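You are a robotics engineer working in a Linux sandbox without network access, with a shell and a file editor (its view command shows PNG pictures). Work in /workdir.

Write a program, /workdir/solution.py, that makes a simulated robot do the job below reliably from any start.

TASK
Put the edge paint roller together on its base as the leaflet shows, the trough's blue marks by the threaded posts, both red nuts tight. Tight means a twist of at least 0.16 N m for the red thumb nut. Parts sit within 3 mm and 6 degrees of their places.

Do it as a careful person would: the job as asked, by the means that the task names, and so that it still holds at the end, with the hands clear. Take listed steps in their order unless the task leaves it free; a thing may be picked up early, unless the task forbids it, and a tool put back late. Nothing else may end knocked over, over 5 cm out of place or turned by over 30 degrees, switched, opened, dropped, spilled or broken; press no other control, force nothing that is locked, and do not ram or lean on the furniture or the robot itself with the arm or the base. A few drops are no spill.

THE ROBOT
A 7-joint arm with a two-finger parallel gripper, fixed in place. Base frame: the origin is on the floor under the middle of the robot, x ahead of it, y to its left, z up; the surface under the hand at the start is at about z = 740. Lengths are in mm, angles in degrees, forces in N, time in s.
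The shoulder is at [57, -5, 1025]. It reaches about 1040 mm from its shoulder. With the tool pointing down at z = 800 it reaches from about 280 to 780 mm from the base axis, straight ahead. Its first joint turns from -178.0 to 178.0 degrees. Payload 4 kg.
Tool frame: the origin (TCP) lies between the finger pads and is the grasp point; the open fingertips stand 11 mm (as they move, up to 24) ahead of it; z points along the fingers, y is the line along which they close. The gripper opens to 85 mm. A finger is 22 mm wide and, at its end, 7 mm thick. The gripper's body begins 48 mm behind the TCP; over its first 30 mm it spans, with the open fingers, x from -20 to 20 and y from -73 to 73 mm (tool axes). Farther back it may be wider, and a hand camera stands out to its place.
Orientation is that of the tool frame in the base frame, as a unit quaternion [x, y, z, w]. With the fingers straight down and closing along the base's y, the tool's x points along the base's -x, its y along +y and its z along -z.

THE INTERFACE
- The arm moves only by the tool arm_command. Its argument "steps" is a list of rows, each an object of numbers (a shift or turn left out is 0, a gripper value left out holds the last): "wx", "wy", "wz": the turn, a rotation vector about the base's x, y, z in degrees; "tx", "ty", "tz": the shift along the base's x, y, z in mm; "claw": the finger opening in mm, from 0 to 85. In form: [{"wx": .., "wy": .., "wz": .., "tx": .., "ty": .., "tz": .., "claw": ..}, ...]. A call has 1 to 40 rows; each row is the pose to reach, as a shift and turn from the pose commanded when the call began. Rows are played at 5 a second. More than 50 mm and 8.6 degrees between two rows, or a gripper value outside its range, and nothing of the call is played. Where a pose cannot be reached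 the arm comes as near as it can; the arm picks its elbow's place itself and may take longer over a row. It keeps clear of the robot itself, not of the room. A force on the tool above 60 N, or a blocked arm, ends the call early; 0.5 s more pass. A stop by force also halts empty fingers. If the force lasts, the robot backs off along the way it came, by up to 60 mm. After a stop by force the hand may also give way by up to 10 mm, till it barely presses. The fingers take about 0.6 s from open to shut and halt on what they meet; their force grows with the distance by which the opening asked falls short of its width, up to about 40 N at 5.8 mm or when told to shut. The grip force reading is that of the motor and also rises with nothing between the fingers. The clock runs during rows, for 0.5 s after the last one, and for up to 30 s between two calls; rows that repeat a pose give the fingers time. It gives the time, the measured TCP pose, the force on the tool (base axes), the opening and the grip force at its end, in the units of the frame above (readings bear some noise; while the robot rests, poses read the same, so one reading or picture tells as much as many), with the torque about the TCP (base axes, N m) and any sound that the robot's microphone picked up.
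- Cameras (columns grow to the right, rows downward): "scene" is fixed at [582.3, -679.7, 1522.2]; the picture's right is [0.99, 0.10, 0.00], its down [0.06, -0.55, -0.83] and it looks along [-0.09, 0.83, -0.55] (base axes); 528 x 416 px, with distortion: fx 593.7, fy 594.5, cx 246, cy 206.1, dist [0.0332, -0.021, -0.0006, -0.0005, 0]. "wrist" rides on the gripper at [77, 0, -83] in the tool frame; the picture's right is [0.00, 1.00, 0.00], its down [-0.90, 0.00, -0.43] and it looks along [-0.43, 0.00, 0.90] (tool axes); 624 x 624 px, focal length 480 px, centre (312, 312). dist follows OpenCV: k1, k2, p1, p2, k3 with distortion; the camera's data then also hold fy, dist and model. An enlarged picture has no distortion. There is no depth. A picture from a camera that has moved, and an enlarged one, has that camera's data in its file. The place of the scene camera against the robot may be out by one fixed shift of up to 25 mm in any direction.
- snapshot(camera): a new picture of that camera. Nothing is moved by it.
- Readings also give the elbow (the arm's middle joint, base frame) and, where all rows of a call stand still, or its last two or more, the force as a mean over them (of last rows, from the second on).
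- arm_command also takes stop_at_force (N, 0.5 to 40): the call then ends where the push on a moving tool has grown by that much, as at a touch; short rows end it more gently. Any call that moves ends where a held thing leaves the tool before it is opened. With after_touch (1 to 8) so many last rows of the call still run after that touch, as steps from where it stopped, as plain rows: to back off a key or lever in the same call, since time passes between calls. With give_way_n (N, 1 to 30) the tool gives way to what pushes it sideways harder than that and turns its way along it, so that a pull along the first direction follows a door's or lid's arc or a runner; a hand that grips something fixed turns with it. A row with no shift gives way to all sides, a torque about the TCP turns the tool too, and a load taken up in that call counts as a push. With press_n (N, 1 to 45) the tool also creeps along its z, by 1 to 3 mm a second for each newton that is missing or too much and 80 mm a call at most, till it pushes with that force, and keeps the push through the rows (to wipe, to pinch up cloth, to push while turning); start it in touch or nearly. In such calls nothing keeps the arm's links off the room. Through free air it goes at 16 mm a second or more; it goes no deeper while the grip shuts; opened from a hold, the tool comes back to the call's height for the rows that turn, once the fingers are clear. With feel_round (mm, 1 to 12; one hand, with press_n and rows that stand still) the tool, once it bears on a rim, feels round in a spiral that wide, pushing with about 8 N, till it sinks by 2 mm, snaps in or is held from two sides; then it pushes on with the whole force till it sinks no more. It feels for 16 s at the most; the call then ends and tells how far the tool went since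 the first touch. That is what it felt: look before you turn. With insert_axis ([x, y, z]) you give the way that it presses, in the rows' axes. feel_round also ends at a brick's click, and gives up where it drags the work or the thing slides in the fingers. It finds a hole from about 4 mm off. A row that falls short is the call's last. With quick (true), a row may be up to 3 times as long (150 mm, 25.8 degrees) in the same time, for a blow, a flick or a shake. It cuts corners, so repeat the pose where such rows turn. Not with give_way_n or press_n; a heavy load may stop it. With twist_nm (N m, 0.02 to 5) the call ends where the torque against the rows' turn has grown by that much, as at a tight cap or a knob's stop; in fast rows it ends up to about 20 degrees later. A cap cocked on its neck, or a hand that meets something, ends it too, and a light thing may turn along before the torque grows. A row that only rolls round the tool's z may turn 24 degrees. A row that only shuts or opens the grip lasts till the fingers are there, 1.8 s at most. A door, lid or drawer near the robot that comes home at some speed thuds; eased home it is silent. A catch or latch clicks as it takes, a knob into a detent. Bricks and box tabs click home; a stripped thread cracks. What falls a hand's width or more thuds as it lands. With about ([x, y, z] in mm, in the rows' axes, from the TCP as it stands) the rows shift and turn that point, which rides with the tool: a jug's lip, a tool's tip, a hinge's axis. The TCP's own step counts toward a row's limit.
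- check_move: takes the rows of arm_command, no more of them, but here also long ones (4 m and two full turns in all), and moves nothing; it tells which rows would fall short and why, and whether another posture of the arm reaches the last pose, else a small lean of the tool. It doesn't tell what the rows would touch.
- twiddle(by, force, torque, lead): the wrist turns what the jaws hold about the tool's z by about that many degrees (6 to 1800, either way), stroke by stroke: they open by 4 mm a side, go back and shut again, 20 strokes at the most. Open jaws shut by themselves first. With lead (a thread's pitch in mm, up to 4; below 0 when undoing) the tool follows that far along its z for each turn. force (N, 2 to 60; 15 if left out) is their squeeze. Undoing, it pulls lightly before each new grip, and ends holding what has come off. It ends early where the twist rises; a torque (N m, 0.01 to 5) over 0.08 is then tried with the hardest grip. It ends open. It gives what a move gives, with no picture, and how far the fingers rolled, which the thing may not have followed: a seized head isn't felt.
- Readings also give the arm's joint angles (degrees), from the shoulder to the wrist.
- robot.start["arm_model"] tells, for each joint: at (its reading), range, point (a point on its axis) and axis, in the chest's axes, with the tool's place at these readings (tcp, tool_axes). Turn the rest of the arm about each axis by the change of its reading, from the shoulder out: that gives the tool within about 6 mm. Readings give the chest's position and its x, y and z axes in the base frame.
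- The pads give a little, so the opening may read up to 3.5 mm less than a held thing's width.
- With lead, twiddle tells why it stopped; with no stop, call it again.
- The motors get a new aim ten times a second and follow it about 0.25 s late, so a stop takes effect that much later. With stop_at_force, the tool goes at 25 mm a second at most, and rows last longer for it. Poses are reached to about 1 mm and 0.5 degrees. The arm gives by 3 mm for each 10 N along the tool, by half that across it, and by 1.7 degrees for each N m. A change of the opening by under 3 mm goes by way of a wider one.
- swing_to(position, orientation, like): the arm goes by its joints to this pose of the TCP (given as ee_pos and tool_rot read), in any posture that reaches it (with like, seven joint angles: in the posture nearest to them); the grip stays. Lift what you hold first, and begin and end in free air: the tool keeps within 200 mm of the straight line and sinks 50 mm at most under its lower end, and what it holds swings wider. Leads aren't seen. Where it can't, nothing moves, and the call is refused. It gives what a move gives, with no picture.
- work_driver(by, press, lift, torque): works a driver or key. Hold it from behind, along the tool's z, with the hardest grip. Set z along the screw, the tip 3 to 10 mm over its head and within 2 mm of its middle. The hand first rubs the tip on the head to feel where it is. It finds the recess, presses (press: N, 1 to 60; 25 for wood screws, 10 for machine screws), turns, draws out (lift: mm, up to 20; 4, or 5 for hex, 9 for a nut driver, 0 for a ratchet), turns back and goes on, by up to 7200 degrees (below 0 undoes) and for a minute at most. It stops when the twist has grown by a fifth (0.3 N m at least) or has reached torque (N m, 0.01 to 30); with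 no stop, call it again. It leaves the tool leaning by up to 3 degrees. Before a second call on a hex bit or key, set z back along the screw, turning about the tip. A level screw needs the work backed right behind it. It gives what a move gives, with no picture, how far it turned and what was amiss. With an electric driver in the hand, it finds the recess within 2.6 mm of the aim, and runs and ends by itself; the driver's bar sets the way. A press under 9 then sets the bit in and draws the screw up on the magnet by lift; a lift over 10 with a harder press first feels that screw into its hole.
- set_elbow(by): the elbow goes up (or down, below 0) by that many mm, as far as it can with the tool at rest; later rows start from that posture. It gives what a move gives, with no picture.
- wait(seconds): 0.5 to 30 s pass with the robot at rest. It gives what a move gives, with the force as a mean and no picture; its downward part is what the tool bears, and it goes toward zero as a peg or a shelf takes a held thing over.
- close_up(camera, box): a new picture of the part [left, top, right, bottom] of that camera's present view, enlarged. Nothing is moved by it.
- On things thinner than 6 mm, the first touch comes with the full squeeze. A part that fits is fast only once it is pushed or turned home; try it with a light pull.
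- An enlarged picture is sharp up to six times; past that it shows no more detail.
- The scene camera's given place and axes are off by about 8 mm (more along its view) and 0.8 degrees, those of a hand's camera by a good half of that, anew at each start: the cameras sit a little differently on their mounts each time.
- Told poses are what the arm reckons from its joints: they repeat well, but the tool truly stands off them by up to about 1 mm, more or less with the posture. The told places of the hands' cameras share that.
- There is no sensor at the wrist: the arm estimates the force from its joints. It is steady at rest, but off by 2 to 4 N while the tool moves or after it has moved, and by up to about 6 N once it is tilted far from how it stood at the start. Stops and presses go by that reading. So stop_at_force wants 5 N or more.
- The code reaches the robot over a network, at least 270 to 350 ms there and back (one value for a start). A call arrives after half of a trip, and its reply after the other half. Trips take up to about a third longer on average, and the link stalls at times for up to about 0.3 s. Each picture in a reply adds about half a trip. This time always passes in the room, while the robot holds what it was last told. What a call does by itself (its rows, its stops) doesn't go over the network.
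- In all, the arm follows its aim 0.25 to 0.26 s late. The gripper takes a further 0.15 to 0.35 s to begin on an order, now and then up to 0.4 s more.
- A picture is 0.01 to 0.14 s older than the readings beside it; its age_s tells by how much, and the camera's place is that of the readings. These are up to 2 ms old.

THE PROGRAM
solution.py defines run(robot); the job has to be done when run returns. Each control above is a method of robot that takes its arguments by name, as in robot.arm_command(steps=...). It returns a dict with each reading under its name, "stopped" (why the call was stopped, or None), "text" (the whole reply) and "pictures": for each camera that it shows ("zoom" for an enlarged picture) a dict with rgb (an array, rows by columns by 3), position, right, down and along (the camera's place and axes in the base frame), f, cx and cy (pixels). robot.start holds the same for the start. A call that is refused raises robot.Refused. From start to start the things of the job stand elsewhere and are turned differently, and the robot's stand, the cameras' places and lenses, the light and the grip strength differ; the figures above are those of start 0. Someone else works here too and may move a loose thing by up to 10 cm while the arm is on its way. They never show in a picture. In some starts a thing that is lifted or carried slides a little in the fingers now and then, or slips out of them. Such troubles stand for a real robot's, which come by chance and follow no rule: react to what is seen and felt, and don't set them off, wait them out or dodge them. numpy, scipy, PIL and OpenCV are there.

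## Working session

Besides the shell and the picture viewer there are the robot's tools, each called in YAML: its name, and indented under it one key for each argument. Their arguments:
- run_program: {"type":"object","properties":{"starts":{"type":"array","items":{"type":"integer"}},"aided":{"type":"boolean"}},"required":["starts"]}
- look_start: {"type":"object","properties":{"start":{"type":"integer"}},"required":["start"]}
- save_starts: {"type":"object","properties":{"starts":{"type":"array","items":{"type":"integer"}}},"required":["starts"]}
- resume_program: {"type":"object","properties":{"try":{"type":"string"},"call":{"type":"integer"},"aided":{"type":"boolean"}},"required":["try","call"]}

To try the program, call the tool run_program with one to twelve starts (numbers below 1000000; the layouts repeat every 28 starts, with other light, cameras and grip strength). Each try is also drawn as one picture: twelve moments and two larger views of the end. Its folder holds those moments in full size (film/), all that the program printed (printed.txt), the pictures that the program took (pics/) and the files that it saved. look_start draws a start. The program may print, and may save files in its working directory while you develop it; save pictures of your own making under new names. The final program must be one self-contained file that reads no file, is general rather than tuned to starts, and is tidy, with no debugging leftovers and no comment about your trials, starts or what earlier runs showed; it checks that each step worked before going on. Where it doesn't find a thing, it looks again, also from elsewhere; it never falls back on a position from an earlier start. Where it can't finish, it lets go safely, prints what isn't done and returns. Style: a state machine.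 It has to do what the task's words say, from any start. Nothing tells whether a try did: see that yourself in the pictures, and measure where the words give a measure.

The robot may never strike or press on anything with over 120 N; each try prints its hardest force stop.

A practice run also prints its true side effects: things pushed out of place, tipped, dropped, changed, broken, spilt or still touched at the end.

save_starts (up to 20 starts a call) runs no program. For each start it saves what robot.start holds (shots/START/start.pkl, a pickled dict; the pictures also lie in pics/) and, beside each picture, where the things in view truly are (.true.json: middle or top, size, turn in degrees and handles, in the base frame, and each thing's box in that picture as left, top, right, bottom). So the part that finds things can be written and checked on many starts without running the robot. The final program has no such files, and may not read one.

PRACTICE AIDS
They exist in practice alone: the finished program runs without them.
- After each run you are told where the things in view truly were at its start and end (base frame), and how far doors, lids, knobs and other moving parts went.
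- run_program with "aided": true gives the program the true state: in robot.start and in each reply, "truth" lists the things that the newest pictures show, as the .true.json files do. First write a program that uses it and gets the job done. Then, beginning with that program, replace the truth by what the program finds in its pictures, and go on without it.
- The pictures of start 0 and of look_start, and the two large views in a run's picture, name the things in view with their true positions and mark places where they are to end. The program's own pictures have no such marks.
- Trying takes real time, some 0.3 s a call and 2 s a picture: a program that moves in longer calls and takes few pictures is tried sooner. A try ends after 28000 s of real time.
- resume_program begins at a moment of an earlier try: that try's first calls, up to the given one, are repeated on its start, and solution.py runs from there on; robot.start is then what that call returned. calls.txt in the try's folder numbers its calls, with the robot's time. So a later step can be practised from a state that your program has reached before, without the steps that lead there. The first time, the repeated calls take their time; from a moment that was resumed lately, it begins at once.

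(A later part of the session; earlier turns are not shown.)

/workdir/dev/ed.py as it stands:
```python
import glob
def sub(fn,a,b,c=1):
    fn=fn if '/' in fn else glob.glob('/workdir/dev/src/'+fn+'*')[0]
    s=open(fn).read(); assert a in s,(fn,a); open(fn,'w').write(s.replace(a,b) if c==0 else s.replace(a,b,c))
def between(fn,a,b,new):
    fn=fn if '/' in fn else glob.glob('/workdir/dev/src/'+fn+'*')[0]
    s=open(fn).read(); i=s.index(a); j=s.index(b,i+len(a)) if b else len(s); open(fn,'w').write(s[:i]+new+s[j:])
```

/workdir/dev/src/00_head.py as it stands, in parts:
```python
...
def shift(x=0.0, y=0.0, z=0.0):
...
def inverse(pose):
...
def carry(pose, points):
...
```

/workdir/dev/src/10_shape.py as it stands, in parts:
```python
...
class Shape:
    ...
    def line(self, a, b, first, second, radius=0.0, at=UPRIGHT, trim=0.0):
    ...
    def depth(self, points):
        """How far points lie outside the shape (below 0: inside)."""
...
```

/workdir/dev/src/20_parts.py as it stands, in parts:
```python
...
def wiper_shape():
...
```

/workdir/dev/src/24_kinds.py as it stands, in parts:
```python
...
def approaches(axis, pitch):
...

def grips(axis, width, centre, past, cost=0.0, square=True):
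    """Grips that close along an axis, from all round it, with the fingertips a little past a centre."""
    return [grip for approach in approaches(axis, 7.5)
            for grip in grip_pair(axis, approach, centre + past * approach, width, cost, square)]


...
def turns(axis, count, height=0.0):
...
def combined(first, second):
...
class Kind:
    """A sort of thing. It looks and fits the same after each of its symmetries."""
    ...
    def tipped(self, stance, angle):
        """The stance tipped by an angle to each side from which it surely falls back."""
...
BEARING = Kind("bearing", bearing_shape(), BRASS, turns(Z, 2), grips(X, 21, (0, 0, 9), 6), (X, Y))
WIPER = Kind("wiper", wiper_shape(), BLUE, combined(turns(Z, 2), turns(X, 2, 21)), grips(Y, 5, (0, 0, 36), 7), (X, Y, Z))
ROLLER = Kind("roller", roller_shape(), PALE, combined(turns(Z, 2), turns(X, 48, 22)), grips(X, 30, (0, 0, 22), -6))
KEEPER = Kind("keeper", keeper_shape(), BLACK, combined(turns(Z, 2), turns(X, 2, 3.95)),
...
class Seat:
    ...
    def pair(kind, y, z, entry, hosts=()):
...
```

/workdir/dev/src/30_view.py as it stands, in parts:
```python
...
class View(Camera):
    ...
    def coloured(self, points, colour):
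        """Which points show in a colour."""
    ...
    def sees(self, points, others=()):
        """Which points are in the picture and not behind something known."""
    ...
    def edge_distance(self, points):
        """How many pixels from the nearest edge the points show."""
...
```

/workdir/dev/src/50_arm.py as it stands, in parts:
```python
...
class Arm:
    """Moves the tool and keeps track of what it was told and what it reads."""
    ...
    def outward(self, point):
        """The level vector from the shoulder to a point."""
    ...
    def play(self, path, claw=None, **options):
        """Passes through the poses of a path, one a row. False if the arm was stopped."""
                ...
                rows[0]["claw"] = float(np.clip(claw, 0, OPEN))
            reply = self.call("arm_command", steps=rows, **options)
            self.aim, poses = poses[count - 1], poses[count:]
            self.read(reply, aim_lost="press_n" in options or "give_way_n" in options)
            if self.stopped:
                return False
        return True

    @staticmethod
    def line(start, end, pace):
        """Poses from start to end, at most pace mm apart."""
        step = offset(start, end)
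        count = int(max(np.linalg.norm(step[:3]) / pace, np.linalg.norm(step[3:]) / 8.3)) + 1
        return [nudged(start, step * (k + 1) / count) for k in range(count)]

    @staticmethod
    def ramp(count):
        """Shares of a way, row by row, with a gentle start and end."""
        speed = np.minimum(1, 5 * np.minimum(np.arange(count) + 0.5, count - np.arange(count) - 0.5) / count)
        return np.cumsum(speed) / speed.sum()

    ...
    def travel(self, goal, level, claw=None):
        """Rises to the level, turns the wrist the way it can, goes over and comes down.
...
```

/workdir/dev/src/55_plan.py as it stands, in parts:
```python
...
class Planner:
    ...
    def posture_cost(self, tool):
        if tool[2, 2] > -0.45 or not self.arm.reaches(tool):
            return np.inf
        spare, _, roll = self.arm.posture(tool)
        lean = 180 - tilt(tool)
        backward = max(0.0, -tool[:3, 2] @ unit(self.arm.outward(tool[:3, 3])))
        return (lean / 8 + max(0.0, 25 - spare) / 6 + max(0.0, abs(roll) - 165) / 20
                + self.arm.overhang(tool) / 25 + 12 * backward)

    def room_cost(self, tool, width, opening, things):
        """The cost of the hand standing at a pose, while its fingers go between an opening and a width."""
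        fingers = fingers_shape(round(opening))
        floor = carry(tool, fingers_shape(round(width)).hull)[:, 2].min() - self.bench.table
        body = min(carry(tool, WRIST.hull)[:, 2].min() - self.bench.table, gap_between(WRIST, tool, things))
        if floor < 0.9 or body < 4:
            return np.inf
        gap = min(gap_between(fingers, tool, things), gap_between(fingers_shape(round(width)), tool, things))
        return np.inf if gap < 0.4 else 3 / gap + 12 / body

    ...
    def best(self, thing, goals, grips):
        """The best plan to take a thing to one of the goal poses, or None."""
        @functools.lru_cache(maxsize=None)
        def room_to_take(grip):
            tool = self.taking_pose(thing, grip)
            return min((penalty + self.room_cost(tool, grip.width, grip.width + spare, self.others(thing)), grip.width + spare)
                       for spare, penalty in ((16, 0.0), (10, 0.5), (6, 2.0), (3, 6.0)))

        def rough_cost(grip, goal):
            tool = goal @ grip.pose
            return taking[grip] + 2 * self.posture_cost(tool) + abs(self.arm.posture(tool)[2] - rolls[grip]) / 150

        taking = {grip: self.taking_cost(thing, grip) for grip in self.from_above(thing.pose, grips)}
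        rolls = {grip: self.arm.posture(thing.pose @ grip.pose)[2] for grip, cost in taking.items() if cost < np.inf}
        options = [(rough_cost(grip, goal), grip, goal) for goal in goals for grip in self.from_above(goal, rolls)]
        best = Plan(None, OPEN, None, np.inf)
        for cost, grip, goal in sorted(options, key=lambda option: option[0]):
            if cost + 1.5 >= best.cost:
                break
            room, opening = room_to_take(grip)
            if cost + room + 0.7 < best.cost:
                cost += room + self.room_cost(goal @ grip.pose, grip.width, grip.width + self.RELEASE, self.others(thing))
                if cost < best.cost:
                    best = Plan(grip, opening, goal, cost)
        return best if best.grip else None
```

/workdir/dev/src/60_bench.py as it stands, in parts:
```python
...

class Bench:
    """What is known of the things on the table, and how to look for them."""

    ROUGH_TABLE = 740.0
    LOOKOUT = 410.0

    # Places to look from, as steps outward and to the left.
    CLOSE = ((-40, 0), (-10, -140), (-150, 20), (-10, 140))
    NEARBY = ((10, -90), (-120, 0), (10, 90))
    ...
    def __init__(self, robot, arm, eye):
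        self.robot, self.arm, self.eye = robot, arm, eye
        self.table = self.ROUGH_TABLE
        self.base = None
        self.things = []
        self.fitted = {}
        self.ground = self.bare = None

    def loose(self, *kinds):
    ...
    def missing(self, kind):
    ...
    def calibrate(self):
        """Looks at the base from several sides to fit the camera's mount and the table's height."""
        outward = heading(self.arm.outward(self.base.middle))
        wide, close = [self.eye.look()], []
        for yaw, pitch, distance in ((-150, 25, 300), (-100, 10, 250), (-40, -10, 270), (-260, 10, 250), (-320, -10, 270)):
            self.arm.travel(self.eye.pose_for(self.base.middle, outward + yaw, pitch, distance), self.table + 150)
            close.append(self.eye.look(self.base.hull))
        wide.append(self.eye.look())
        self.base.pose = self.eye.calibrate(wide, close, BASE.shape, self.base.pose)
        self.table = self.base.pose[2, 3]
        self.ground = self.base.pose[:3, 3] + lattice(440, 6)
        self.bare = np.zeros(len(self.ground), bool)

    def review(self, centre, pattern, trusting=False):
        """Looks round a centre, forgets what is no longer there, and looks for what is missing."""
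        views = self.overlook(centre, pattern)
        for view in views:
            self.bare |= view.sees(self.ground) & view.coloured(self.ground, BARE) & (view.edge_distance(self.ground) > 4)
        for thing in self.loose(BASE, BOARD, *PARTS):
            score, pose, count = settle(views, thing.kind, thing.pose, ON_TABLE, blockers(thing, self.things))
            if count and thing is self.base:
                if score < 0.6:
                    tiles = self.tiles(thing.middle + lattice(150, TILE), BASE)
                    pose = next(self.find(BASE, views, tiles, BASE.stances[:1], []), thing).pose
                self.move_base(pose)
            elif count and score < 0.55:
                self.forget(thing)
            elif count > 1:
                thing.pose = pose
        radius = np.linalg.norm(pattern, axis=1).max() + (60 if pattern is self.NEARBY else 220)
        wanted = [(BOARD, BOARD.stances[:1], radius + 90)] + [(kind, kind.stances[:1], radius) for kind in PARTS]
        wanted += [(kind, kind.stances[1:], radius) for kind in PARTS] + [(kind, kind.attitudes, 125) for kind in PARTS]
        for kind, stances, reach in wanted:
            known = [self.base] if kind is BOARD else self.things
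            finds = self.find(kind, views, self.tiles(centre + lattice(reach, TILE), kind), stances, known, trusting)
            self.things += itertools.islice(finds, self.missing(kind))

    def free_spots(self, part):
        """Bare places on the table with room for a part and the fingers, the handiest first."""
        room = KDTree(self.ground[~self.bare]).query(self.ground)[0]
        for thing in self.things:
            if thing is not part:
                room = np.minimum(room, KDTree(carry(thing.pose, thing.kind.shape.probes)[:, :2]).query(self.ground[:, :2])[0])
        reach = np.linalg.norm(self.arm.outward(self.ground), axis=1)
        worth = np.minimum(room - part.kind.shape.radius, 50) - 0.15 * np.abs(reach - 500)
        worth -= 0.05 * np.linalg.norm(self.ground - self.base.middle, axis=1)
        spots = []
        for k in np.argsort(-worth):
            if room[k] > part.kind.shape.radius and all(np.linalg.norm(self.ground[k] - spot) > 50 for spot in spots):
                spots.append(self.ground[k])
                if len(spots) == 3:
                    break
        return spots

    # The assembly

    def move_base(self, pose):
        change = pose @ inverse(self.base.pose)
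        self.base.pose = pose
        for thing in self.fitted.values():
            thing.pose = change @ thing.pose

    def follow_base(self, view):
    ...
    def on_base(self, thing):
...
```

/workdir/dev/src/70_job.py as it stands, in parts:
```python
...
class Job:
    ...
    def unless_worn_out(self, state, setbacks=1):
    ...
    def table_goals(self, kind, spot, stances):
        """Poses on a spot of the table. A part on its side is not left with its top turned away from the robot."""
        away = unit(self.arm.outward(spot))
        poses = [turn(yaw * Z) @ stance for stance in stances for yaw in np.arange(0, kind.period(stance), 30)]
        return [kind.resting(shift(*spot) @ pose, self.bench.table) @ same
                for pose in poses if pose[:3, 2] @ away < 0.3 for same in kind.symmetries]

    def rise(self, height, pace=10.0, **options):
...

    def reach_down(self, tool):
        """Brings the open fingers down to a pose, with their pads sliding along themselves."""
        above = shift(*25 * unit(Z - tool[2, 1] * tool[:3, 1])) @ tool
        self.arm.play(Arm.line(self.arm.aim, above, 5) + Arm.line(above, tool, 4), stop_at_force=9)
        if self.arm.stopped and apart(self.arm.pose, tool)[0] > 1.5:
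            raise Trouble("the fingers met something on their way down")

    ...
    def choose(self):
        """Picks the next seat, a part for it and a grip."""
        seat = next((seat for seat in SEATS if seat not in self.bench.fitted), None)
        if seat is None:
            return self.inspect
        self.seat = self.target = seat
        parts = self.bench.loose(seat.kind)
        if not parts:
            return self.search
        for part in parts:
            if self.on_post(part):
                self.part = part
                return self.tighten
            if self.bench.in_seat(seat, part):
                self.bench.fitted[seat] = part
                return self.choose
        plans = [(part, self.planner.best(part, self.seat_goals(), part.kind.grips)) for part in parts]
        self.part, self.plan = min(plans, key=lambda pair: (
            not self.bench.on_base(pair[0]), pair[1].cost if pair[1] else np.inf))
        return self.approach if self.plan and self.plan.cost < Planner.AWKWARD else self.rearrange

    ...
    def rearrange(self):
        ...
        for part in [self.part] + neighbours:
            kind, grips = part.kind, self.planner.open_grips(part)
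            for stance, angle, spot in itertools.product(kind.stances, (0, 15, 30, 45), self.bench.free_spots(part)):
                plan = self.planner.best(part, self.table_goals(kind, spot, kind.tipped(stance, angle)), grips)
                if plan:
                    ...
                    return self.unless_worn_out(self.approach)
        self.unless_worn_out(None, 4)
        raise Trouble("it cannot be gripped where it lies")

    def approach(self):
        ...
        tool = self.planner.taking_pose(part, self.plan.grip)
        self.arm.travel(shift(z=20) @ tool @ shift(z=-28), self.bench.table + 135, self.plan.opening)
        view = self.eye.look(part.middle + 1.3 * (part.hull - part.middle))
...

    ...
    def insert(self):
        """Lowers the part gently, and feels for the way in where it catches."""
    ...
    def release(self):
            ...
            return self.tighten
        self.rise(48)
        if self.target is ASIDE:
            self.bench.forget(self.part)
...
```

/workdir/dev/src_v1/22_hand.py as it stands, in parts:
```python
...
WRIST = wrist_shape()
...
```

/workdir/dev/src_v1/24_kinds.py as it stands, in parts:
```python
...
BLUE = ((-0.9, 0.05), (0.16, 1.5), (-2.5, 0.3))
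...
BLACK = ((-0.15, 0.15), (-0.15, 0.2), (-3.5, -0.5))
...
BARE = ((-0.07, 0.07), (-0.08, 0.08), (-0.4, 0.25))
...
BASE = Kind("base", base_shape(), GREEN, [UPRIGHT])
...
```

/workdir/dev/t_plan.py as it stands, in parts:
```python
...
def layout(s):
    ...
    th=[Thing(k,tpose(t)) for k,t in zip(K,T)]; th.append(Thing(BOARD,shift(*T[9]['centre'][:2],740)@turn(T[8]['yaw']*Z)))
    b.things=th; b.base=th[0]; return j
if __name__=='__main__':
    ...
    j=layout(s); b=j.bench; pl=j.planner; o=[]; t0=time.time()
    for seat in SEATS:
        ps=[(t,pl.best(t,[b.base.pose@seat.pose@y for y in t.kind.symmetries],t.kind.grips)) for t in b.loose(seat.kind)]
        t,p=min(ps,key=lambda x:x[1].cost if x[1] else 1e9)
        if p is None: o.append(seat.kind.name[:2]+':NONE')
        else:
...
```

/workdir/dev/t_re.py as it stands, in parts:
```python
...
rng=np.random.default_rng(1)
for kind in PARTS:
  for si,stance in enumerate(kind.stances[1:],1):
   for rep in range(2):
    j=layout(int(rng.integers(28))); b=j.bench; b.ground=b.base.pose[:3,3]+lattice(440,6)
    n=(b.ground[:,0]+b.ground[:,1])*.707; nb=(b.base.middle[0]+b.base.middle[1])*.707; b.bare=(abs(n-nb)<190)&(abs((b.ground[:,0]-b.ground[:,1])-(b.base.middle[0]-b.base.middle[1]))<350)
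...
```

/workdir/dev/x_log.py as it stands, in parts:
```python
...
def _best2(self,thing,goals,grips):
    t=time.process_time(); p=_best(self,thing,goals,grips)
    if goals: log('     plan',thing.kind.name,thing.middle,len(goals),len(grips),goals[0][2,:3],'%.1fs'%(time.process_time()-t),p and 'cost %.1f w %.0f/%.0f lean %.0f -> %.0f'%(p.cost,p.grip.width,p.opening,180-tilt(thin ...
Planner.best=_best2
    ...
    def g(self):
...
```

```bash
cd /workdir; python3 - <<'EOF'
import sys; sys.path.insert(0,'dev')
from ed import *
sub('24','''WIPER = Kind("wiper", wiper_shape(), BLUE, combined(turns(Z, 2), turns(X, 2, 21)), grips(Y, 5, (0, 0, 36), 7), (X, Y, Z))''','''WIPER = Kind("wiper", wiper_shape(), BLUE, combined(turns(Z, 2), turns(X, 2, 21)),
             grips(Y, 5, (0, 0, 36), 7) + grips(Y, 5, (0, 0, 6), 7), (X, Y, Z))''')
sub('24','''    """Grips that close along an axis, from all round it, with the fingertips a little past a centre."""
    return [grip for approach in approaches(axis, 7.5)
''','''    """Grips that close along an axis, with the fingertips a little past a centre, from all round or from one side."""
    return [grip for approach in approaches(axis, 7.5) if approach @ side <= 0
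''')
sub('24','def grips(axis, width, centre, past, cost=0.0, square=True):','def grips(axis, width, centre, past, cost=0.0, square=True, side=(0, 0, 0)):')
sub('24','grips(Y, 5, (0, 0, 36), 7) + grips(Y, 5, (0, 0, 6), 7)','grips(Y, 5, (0, 0, 36), 7, side=Z) + grips(Y, 5, (0, 0, 6), 7, side=-Z)')
sub('60','class Bench:','''class Ground:
    """A map of where the table was seen bare, and where things that are no part of the job stand."""

    PITCH, HALF = 6.0, 80

    def __init__(self, centre):
        self.corner = centre - self.PITCH * self.HALF * (X + Y)
        self.size = (2 * self.HALF + 1,) * 2
        self.points = self.corner + self.PITCH * np.indices((*self.size, 1)).reshape(3, -1).T
        self.bare, self.explained = np.zeros((2, len(self.points)), bool)
        self.cluttered = np.zeros(self.size)

    def smoothed(self, cells):
        return cv2.medianBlur(cells.reshape(self.size).astype(np.uint8), 3)

    def distance_to(self, things):
        probes = np.vstack([carry(thing.pose, thing.kind.shape.probes) for thing in things])
        return KDTree(probes[:, :2]).query(self.points[:, :2])[0]

    def note(self, views, things):
        for view in views:
            plain = view.sees(self.points) & (view.edge_distance(self.points) > 4)
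            self.bare |= plain & view.coloured(self.points, BARE)
            self.explained |= self.bare | plain & view.coloured(self.points, BLACK)
        for thing in things:
            self.explained |= thing.kind.shape.depth(carry(inverse(thing.pose), self.points)) < 25
        self.cluttered = self.smoothed(~self.explained)

    def clutter(self, points):
        """The share of the points that lie over unknown things."""
        cells = np.clip((points - self.corner)[:, :2] / self.PITCH + 0.5, 0, 2 * self.HALF).astype(int)
        return self.cluttered[tuple(cells.T)].mean()

    def room(self, things):
        """For each point, the radius of bare table round it."""
        bare = cv2.distanceTransform(self.smoothed(self.bare), cv2.DIST_L2, 5).ravel()
        return np.minimum(self.PITCH * bare, self.distance_to(things))


class Bench:''')
sub('60','self.ground = self.bare = None','self.ground = None')
between('60','        self.ground = self.base.pose','    def review','        self.ground = Ground(self.base.pose[:3, 3])\n\n')
between('60','        for view in views:\n            self.bare |= view.sees(self.ground)','        for thing in self.loose(BASE','')
between('60','            self.things += itertools.islice','    # The assembly','''            self.things += itertools.islice(finds, self.missing(kind))
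        self.ground.note(views, self.things)

    def free_spots(self, part):
        """Bare places on the table with room for a part, the handiest first."""
        points = self.ground.points
        room = self.ground.room([t for t in self.things if t is not part]) - part.kind.shape.radius
        worth = np.where(room > 0, np.minimum(room, 50), -np.inf) - 0.05 * np.linalg.norm(points - self.base.middle, axis=1)
        worth -= 0.15 * np.abs(np.linalg.norm(self.arm.outward(points), axis=1) - 500)
        spots = []
        while len(spots) < 3 and worth.max() > -np.inf:
            spots.append(points[worth.argmax()])
            worth[np.linalg.norm(points - spots[-1], axis=1) < 50] = -np.inf
        return spots

''')
sub('55','return (lean / 8 + max','return (lean / 8 + (lean / 32) ** 3 + 12 * abs(tool[2, 1]) + max')
sub('55','''+ max(0.0, abs(roll) - 165) / 20
                + self''','''
                + max(0.0, abs(roll) - 165) / 20 + self''')
sub('55','spare) / 6 \n','spare) / 6\n')
sub('55','else 3 / gap + 12 / body','else 3 / gap + 25 / body + 15 * self.bench.ground.clutter(carry(tool, WRIST.probes))')
between('70','            for stance, angle, spot in itertools.product(kind.stances','        self.unless_worn_out(None','''            for stance, spot in itertools.product(kind.stances, self.bench.free_spots(part)):
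                plans = [(self.planner.best(part, self.table_goals(kind, spot, kind.tipped(stance, angle)), grips), angle)
                         for angle in (0, 15, 30, 45)]
                plan, _ = min(plans, key=lambda pair: pair[0].cost + (pair[1] / 10) ** 2)
                if plan.grip:
                    self.part, self.plan, self.target = part, plan, ASIDE
                    return self.unless_worn_out(self.approach)
''')
sub('55','return best if best.grip else None','return best')
sub('55','goal poses, or None."""','goal poses. It has no grip if there is no way."""')
sub('70','''key=lambda pair: (
            not self.bench.on_base(pair[0]), pair[1].cost if pair[1] else np.inf))''','key=lambda pair: (not self.bench.on_base(pair[0]), pair[1].cost))')
sub('70','if self.plan and self.plan.cost','if self.plan.cost')
sub('70','''        """Poses on a spot of the table. A part on its side is not left with its top turned away from the robot."""''','''        """Poses on a spot of the table. A part on its side is laid so that the hand can right it by leaning sideways."""''')
sub('70','if pose[:3, 2] @ away < 0.3 for','if abs(pose[:3, 2] @ away) < 0.3 for')
sub('70','''        self.rise(48)
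        if self.target is ASIDE:''','''        self.arm.play(Arm.line(self.arm.aim, self.arm.aim @ shift(z=-28), 8) + [self.hover(self.arm.aim)])
        if self.target is ASIDE:''')
sub('70','self.arm.travel(shift(z=20) @ tool @ shift(z=-28),','self.arm.travel(self.hover(tool),')
sub('70','''    def reach_down(''','''    @staticmethod
    def hover(tool):
        return shift(z=20) @ tool @ shift(z=-28)

    def reach_down(''')
sub('/workdir/dev/x_log.py',"p and 'cost","p.grip and 'cost")
f='/workdir/dev/t_plan.py'
sub(f,"b.base=th[0]; return j","""b.base=th[0]; g=b.ground=Ground(b.base.pose[:3,3]); P=g.points-b.base.middle
    g.bare=(abs(P[:,0]+P[:,1])<270)&(abs(P[:,0]-P[:,1])<350); return j""")
sub(f,"if p is None","if p.grip is None")
f='/workdir/dev/t_re.py'
between(f,"; b.ground=b.base","    for seat in","\n")
sub(f,"for kind in PARTS:","for kind in PARTS[int(sys.argv[1])::2]:")
EOF
cd dev; timeout 560 python3 t_re.py 0 > /tmp/a & timeout 560 python3 t_re.py 1; wait; cat /tmp/a
```

```text
lid [-0.   0.8 -0.7] park [0.  0.7 0.7] w52 c65 L26/60 | SEAT w14 c3 L0/0 4s
lid [-0.   0.8 -0.7] park [0.  0.7 0.7] w52 c36 L56/30 | SEAT w14 c4 L0/0 3s
lid [-0.6 -0.  -0.8] park [-0.7  0.   0.7] w40 c49 L52/45 | SEAT w14 c5 L0/0 3s
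lid [-0.6 -0.  -0.8] park [-0.5  0.7 -0.6] w24 c36 L0/41 | park [ 0.   0.8 -0.7] w14 c4 L3/4 | park [ 0.   0.8 -0.7] w14 c4 L4/4 | park [ 0.   0.8 -0.7] w14 c4 L4/4 | park [ 0.   0.8 -0.7] w14 c4 L4/4 32s
lid [ 0. -0. -1.] park [ 0.  -0.6 -0.8] w52 c23 L15/19 | park [ 0.  -0.8 -0.7] w14 c4 L3/4 | park [ 0.  -0.8 -0.7] w14 c4 L4/4 | park [ 0.  -0.8 -0.7] w14 c4 L4/4 | park [ 0.  -0.8 -0.7] w14 c4 L4/4 35s
lid [ 0. -0. -1.] park [ 0.  -0.6 -0.8] w52 c19 L30/4 | park [-0.  -0.7  0.7] w14 c40 L27/60 | SEAT w14 c4 L0/0 12s
bearing [0. 1. 0.] park [0.  0.7 0.7] w21 c17 L15/30 | SEAT w21 c6 L0/0 3s
bearing [0. 1. 0.] park [0.  0.5 0.9] w21 c20 L38/23 | SEAT w21 c6 L0/0 3s
bearing [ 1. -0. -0.] park [0.5 0.  0.9] w24 c35 L30/30 | SEAT w21 c4 L0/0 3s
bearing [ 1. -0. -0.] park [0.5 0.  0.9] w24 c29 L30/30 | SEAT w21 c7 L0/0 3s
bearing [ 0. -0. -1.] park [-0.  -1.  -0.3] w21 c30 L44/30 | park [ 0.  -0.5  0.9] w21 c22 L23/38 | SEAT w21 c5 L0/0 8s
bearing [ 0. -0. -1.] park [ 0.   1.  -0.3] w21 c32 L46/30 | park [0.  0.3 1. ] w21 c24 L45/30 | SEAT w21 c5 L0/0 10s
keeper [ 1. -0. -0.] park [0.5 0.  0.9] w68 c19 L30/30 | SEAT w68 c12 L30/0 5s
keeper [ 1. -0. -0.] park [ 0.5  0.  -0.9] w68 c20 L30/30 | SEAT w68 c14 L23/8 6s
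cheek [ 0.  1. -0.] park [0.  0.3 1. ] w14 c25 L45/30 | SEAT w68 c4 L0/0 6s
cheek [ 0.  1. -0.] park [0.  0.3 1. ] w14 c31 L45/30 | SEAT w68 c4 L0/0 6s
cheek [ 1. -0. -0.] park [0. 0. 1.] w68 c46 L45/45 | SEAT w68 c3 L0/0 2s
cheek [ 1. -0. -0.] park [0. 0. 1.] w68 c40 L45/45 | SEAT w68 c3 L0/0 3s
cheek [ 0.  0. -1.] park [ 0.   1.  -0.3] w14 c31 L45/30 | park [0.  0.3 1. ] w14 c27 L53/23 | SEAT w68 c3 L0/0 13s
cheek [ 0.  0. -1.] park [ 0.  -1.  -0.3] w14 c35 L30/45 | park [ 0.  -0.3  1. ] w14 c28 L38/38 | SEAT w68 c4 L0/0 11s
trough [ 1. -0. -0.] park [ 0.7 -0.   0.7] w30 c50 L0/45 | SEAT w52 c26 L45/0 3s
trough [ 1. -0. -0.] park [ 0.7 -0.   0.7] w67 c48 L0/45 | park [0.  0.3 1. ] w52 c22 L47/0 | SEAT w52 c7 L0/0 8s
trough [-1.  0.  0.] park [-0.7  0.   0.7] w30 c48 L0/45 | SEAT w52 c22 L45/0 3s
trough [-1.  0.  0.] park [-0.7  0.   0.7] w30 c47 L0/45 | park [0.  0.3 1. ] w52 c32 L49/8 | SEAT w52 c5 L0/0 7s
trough [-0.  1. -0.] park [0.  0.5 0.9] w52 c27 L8/53 | SEAT w52 c6 L0/0 4s
trough [-0.  1. -0.] park [0.  0.3 1. ] w52 c23 L45/30 | SEAT w52 c5 L0/0 5s
trough [-0. -1. -0.] park [-0.  -0.7  0.7] w52 c18 L8/38 | SEAT w52 c7 L0/0 5s
trough [-0. -1. -0.] park [-0.  -0.3  1. ] w52 c21 L52/23 | SEAT w52 c6 L0/0 5s
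trough [ 0.  0. -1.] park [ 0.7 -0.7  0. ] w52 c72 L60/52 | park [ 0.7 -0.   0.7] w70 c53 L0/45 | park [-0.  -0.3  1. ] w52 c29 L47/0 | SEAT w52 c9 L0/0 10s
trough [ 0.  0. -1.] park [ 0.  0. -1.] w52 c3 L0/0 | park [ 0. -1.  0.] w52 c53 L30/60 | park [-0.  -0.3  1. ] w52 c23 L52/23 | SEAT w52 c7 L0/0 14s
nut [ 0.7  0.7 -0. ] park [0.2 0.1 1. ] w25 c25 L53/23 | SEAT w25 c4 L0/0 9s
nut [ 0.7  0.7 -0. ] park [0.2 0.1 1. ] w25 c26 L53/23 | SEAT w25 c5 L0/0 8s
nut [-0.  0. -1.] park [-0.7  0.7 -0.3] w25 c30 L45/30 | park [-0.2  0.1  1. ] w25 c26 L53/23 | SEAT w25 c3 L0/0 24s
nut [-0.  0. -1.] park [ 0.7 -0.7 -0.3] w25 c33 L45/30 | park [ 0.2 -0.4  0.9] w25 c22 L30/32 | SEAT w25 c4 L0/0 23s
wiper [-0.  1. -0.] park [ 0.  0. -1.] w45 c59 L30/60 | SEAT w5 c6 L0/0 1s
wiper [-0.  1. -0.] park [ 0.  0. -1.] w45 c51 L30/60 | SEAT w5 c6 L0/0 1s
```

```bash
cd /workdir; ls; ls dev dev/src; wc -l dev/src/*; cat dev/build.sh; cat dev/x_log.py; cat dev/x_drop.py; cat dev/ed.py; cat dev/resume.sh
```

```text
dev
pics
runs
shots
solution.py
start0
tmp
dev:
__pycache__
build.sh
data.py
ed.py
ex_lib.py
fing.py
meas.py
meas_models.py
o.png
rect.py
resume.sh
sh.py
src
src_v1
sum.py
t_board.py
t_cal.py
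t_col.py
t_find.py
t_nut.py
t_plan.py
t_post.py
t_re.py
t_reach.py
t_st.py
t_wip.py
util.py
x_drop.py
x_exp.py
x_log.py
x_reach.py
x_resume.py
x_survey.py
x_truth.py

dev/src:
00_head.py
10_shape.py
20_parts.py
22_hand.py
24_kinds.py
30_view.py
40_find.py
50_arm.py
55_plan.py
60_bench.py
70_job.py
   85 dev/src/00_head.py
  155 dev/src/10_shape.py
  115 dev/src/20_parts.py
   66 dev/src/22_hand.py
  236 dev/src/24_kinds.py
  243 dev/src/30_view.py
  110 dev/src/40_find.py
  244 dev/src/50_arm.py
   98 dev/src/55_plan.py
  269 dev/src/60_bench.py
  337 dev/src/70_job.py
 1958 total
#!/bin/bash
# usage: build.sh [extra files appended]
cd /workdir; cat dev/src/*.py "$@" > solution.py; python3 -c "import solution" && wc -l solution.py


# ---- dev logging
import sys, pickle, time
sys.path.insert(0,'/workdir/dev')
import util as _u
np.set_printoptions(precision=2,suppress=True,linewidth=220)
_L=dict(f=None,n=0,view=None,items=[],job=None,calls=0)
def log(*a):
    if _L['f'] is None: _L['f']=open('log.txt','w')
    print(*a,file=_L['f'],flush=True)
def _flush():
    v=_L['view']
    if v is not None:
        im=v.rgb.copy()
        for shape,pose,others in _L['items']:
            m=match_edges(v,shape,pose,3,others)
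            if m is None: continue
            px=v.project(carry(pose,m.points)); ok=(np.abs(m.errors(pose))<1.3)&(m.clear>0)
            for p,o in zip(px,ok): cv2.circle(im,tuple(np.round(p*16).astype(int).tolist()),18,(0,255,0) if o else (255,0,255),-1,cv2.LINE_AA,4)
        cv2.putText(im,str(_L['n']),(5,25),0,.8,(255,255,0),2)
        cv2.imwrite('v%03d.jpg'%_L['n'],im[...,::-1],[1,88])
    _L['view']=None; _L['items']=[]
_look=Eye.look
def _look2(self,*a,**k):
    _flush(); v=_look(self,*a,**k); _L['n']+=1; _L['view']=v; _L['calls']+=1; j=_L['job']
    pickle.dump(dict(picture=dict(v.picture,rgb=cv2.imencode('.png',v.rgb)[1]),camera=v.camera,tool=v.tool,white=self.white,opening=self.arm.opening,table=j.bench.table,held=j.held,things=[(t.kind.name,t.pose) for t in j.bench.things]),open('v%03d.pkl'%_L['n'],'wb'))
    return v
Eye.look=_look2
_track=track
_names={id(k.shape):k.name for k in (BASE,BOARD,TROUGH,CHEEK,BEARING,WIPER,ROLLER,KEEPER,NUT,LID)}
def track(view,shape,pose,reach,freedom,others=(),axes=UPRIGHT,swing=0.0):
    p,s=_track(view,shape,pose,reach,freedom,others,axes,swing)
    if view is _L['view']:
        _L['items'].append((shape,p,others)); d=offset(pose,p,shape.centre); A=(axes if axes is not UPRIGHT else pose)[:3,:3]
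        log('     v%d track %s %.2f'%(_L['n'],_names.get(id(shape)),s),np.r_[d[:3]@A,d[3:]@A])
    return p,s
_shows=Bench.shows
def _shows2(self,views,thing):
    r=_shows(self,views,thing); o=blockers(thing,self.things); sh=thing.kind.shape
    seat=min((s for s in SEATS if s.kind is thing.kind),key=lambda s:self.misfit(s,thing)[0])
    if views[-1] is _L['view']: _L['items'].append((sh,thing.pose,o))
    log('     SITS',seat.name,r and self.in_seat(seat,thing),'sup %.2f'%refine(views,sh,thing.pose,(.01,)*6,o,reaches=(3,))[1],np.array(self.misfit(seat,thing)))
    return r
Bench.shows=_shows2
_mo=Bench.make_out
def _mo2(self,kind,views,middle,known):
    p=_mo(self,kind,views,middle,known)
    log('     MADE OUT v%d'%_L['n'],kind.name,middle,'->',None if p is None else (carry(p,kind.shape.centre),p[2,:3]))
    if p is not None: _L['items'].append((kind.shape,p,blockers(Thing(kind,p),known)))
    return p
Bench.make_out=_mo2
_cands=candidates
def candidates(views,kind,tiles,stances,known):
    t=time.process_time(); r=_cands(views,kind,tiles,stances,known)
    log('     cands',kind.name,len(stances),'%.1fs'%(time.process_time()-t),[('%.2f'%s,n,*np.round(carry(p,kind.shape.centre)).astype(int).tolist(),int(tilt(p))) for s,p,n in r[:4]]); return r
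_review=Bench.review
def _review2(self,centre,pattern,*a,**k):
    log('     review',centre,len(pattern),'from v%d'%(_L['n']+1)); _review(self,centre,pattern,*a,**k)
    log('     known',[(t.kind.name,*np.round(t.middle).astype(int).tolist(),int(tilt(t.pose))) for t in self.things if t not in self.fitted.values()])
Bench.review=_review2
_best=Planner.best
def _best2(self,thing,goals,grips):
    t=time.process_time(); p=_best(self,thing,goals,grips)
    if goals: log('     plan',thing.kind.name,thing.middle,len(goals),len(grips),goals[0][2,:3],'%.1fs'%(time.process_time()-t),p.grip and 'cost %.1f w %.0f/%.0f lean %.0f -> %.0f'%(p.cost,p.grip.width,p.opening,180-tilt(thing.pose@p.grip.pose),180-tilt(p.goal@p.grip.pose))); return p
Planner.best=_best2
_call=Arm.call
def _call2(self,control,**k):
    r=_call(self,control,**k); _L['calls']+=1
    o={a:b for a,b in k.items() if a not in('steps','position','orientation','like')}
    if o or r['stopped'] or 'sound' in r['text'].lower() or len(k.get('steps',[0,0]))==1:
        log('     #%d'%_L['calls'],control,o,'stop:',r['stopped'] and r['stopped'][11:45],'z',r['ee_pos'][2],'F',r['contact_force'],'w',r['gripper_width'],r['finger_force'],{a:b for a,b in r.items() if a not in _KNOWN and 'stopped in' not in a})
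    return r
_KNOWN=('ee_pos','tool_rot','contact_force','ft_torque','gripper_width','finger_force','joint angles','elbow','clock','stopped','text','pictures','chest position','chest axes','truth','mean force',"joints allow a turn about the tool's z of")
Arm.call=_call2
def _wrap(name):
    f=getattr(Job,name)
    @functools.wraps(f)
    def g(self):
        _L['job']=self; _L['state']=name
        if name in('choose','align','tighten'):
            pickle.dump(_dump(self),open('s%03d.pkl'%_L['calls'],'wb'))
        log('#%d t=%.0f %s [%s] w=%.1f'%(_L['calls'],self.arm.reply['clock'],name,self.seat and self.seat.name,self.arm.opening),'h=%.1f'%self.height() if self.held is not None else '')
        try: return f(self)
        except Trouble as e: log('  TROUBLE',e); raise
        finally: _flush()
    setattr(Job,name,g)
def _dump(j):
    b=j.bench; T=b.things
    return dict(calls=_L['calls'],white=j.eye.white,ground=b.ground,bare=b.bare,mount=j.eye.mount,told=j.eye.told,count=j.eye.count,aim=j.arm.aim,table=b.table,things=[(t.kind.name,t.pose) for t in T],fitted={s.name:T.index(t) for s,t in b.fitted.items()},
        seat=j.seat and j.seat.name,part=T.index(j.part) if j.part in T else None,held=j.held,
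        plan=j.plan and j.part and j.plan.grip in j.part.kind.grips and (j.part.kind.grips.index(j.plan.grip),j.plan.opening,j.plan.goal,j.plan.cost))
def _restore(j,fn):
    d=pickle.load(open(fn,'rb')); K={k.name:k for k in (BASE,BOARD,TROUGH,CHEEK,BEARING,WIPER,ROLLER,KEEPER,NUT,LID)}; S={s.name:s for s in SEATS}
    b=j.bench; _L['calls']=d['calls']; _L['job']=j; j.eye.mount,j.eye.told,j.eye.count,j.arm.aim,b.table=d['mount'],d['told'],d['count'],d['aim'],d['table']; j.arm.readings=6
    b.things=[Thing(K[n],p) for n,p in d['things']]; b.base=[t for t in b.things if t.kind is BASE][0]; b.fitted={S[n]:b.things[i] for n,i in d['fitted'].items()}
    j.eye.white=d['white']; b.ground,b.bare=d['ground'],d['bare']; j.target=j.seat=S.get(d['seat']); j.held=d['held']
    if d['part'] is not None: j.part=b.things[d['part']]
    if d['plan']: j.plan=Plan(j.part.kind.grips[d['plan'][0]],*d['plan'][1:])
import inspect as _i
for _n,_f in list(vars(Job).items()):
    if callable(_f) and _n not in('run','__init__','height','holding','check_hold','look_at_goal','let_go') and _f.__code__.co_argcount==1: _wrap(_n)
_run=run
def run(robot):
    pickle.dump(robot.start,open('start.pkl','wb')); _run(robot)
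_read=Arm.read
def _read2(self,reply,aim_lost=False):
    aim=self.aim; _read(self,reply,aim_lost); d=apart(aim,self.pose)
    j=_L['job']
    if j and j.held is not None and _L.get('state')=='insert': log('        h=%.1f err'%j.height(),(offset(j.tool_for(j.height())@j.held,self.pose@j.held)[:3]@self.pose[:3,:3])[:2])
    if not aim_lost and not reply['stopped'] and (d[0]>1.5 or d[1]>.8):
        log('     OFF',offset(aim,self.pose),'q',self.joints,'posture',np.array(self.posture(aim)),[l for l in reply['text'].split('\n') if l.split(':')[0] not in _KNOWN[:-1]])
Arm.read=_read2


# dev: fault injection - opens the fingers once per part somewhere on its way; skips the slow tightening
_D=dict(done=set(),rng=None)
_transport=Job.transport
def _transport2(self):
    if _D['rng'] is None: _D['rng']=np.random.default_rng(int(self.bench.base.pose[0,3]*1000))
    if self.seat in _D['done'] or self.target is ASIDE: return _transport(self)
    _D['done'].add(self.seat); play=self.arm.play
    def cut(path,claw=None,**k):
        if k: return play(path,claw,**k)
        del self.arm.play
        n=_D['rng'].integers(0,len(path)); play(path[:n+1]); p=self.arm.pose@self.held
        log('  DROP',self.part.kind.name,n,len(path),carry(p,self.part.kind.shape.centre),'base frame',carry(inverse(self.bench.base.pose)@p,self.part.kind.shape.centre))
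        self.arm.set_claw(self.arm.opening+4); self.arm.set_claw(0); self.arm.stopped='DROPPED'; return False
    self.arm.play=cut
    return _transport(self)
Job.transport=_transport2
import glob
def sub(fn,a,b,c=1):
    fn=fn if '/' in fn else glob.glob('/workdir/dev/src/'+fn+'*')[0]
    s=open(fn).read(); assert a in s,(fn,a); open(fn,'w').write(s.replace(a,b) if c==0 else s.replace(a,b,c))
def between(fn,a,b,new):
    fn=fn if '/' in fn else glob.glob('/workdir/dev/src/'+fn+'*')[0]
    s=open(fn).read(); i=s.index(a); j=s.index(b,i+len(a)) if b else len(s); open(fn,'w').write(s[:i]+new+s[j:])
#!/bin/bash
# resume.sh RUN CALL STATE [extras]
r=$1; c=$2; st=$3; shift 3
cat > /workdir/dev/x_resume.py <<F


def _begin(self):
    self.arm.read(self.arm.robot.wait(seconds=0.5),True)
    _restore(self,'/workdir/runs/$r/s%03d.pkl'%$c); _L['calls']+=1; return self.$st
Job.locate=_begin
_run2=run
def run(robot):
    robot.start=pickle.load(open('/workdir/runs/$r/start.pkl','rb')); _run2(robot)
F
/workdir/dev/build.sh dev/x_log.py "$@" dev/x_resume.py
```

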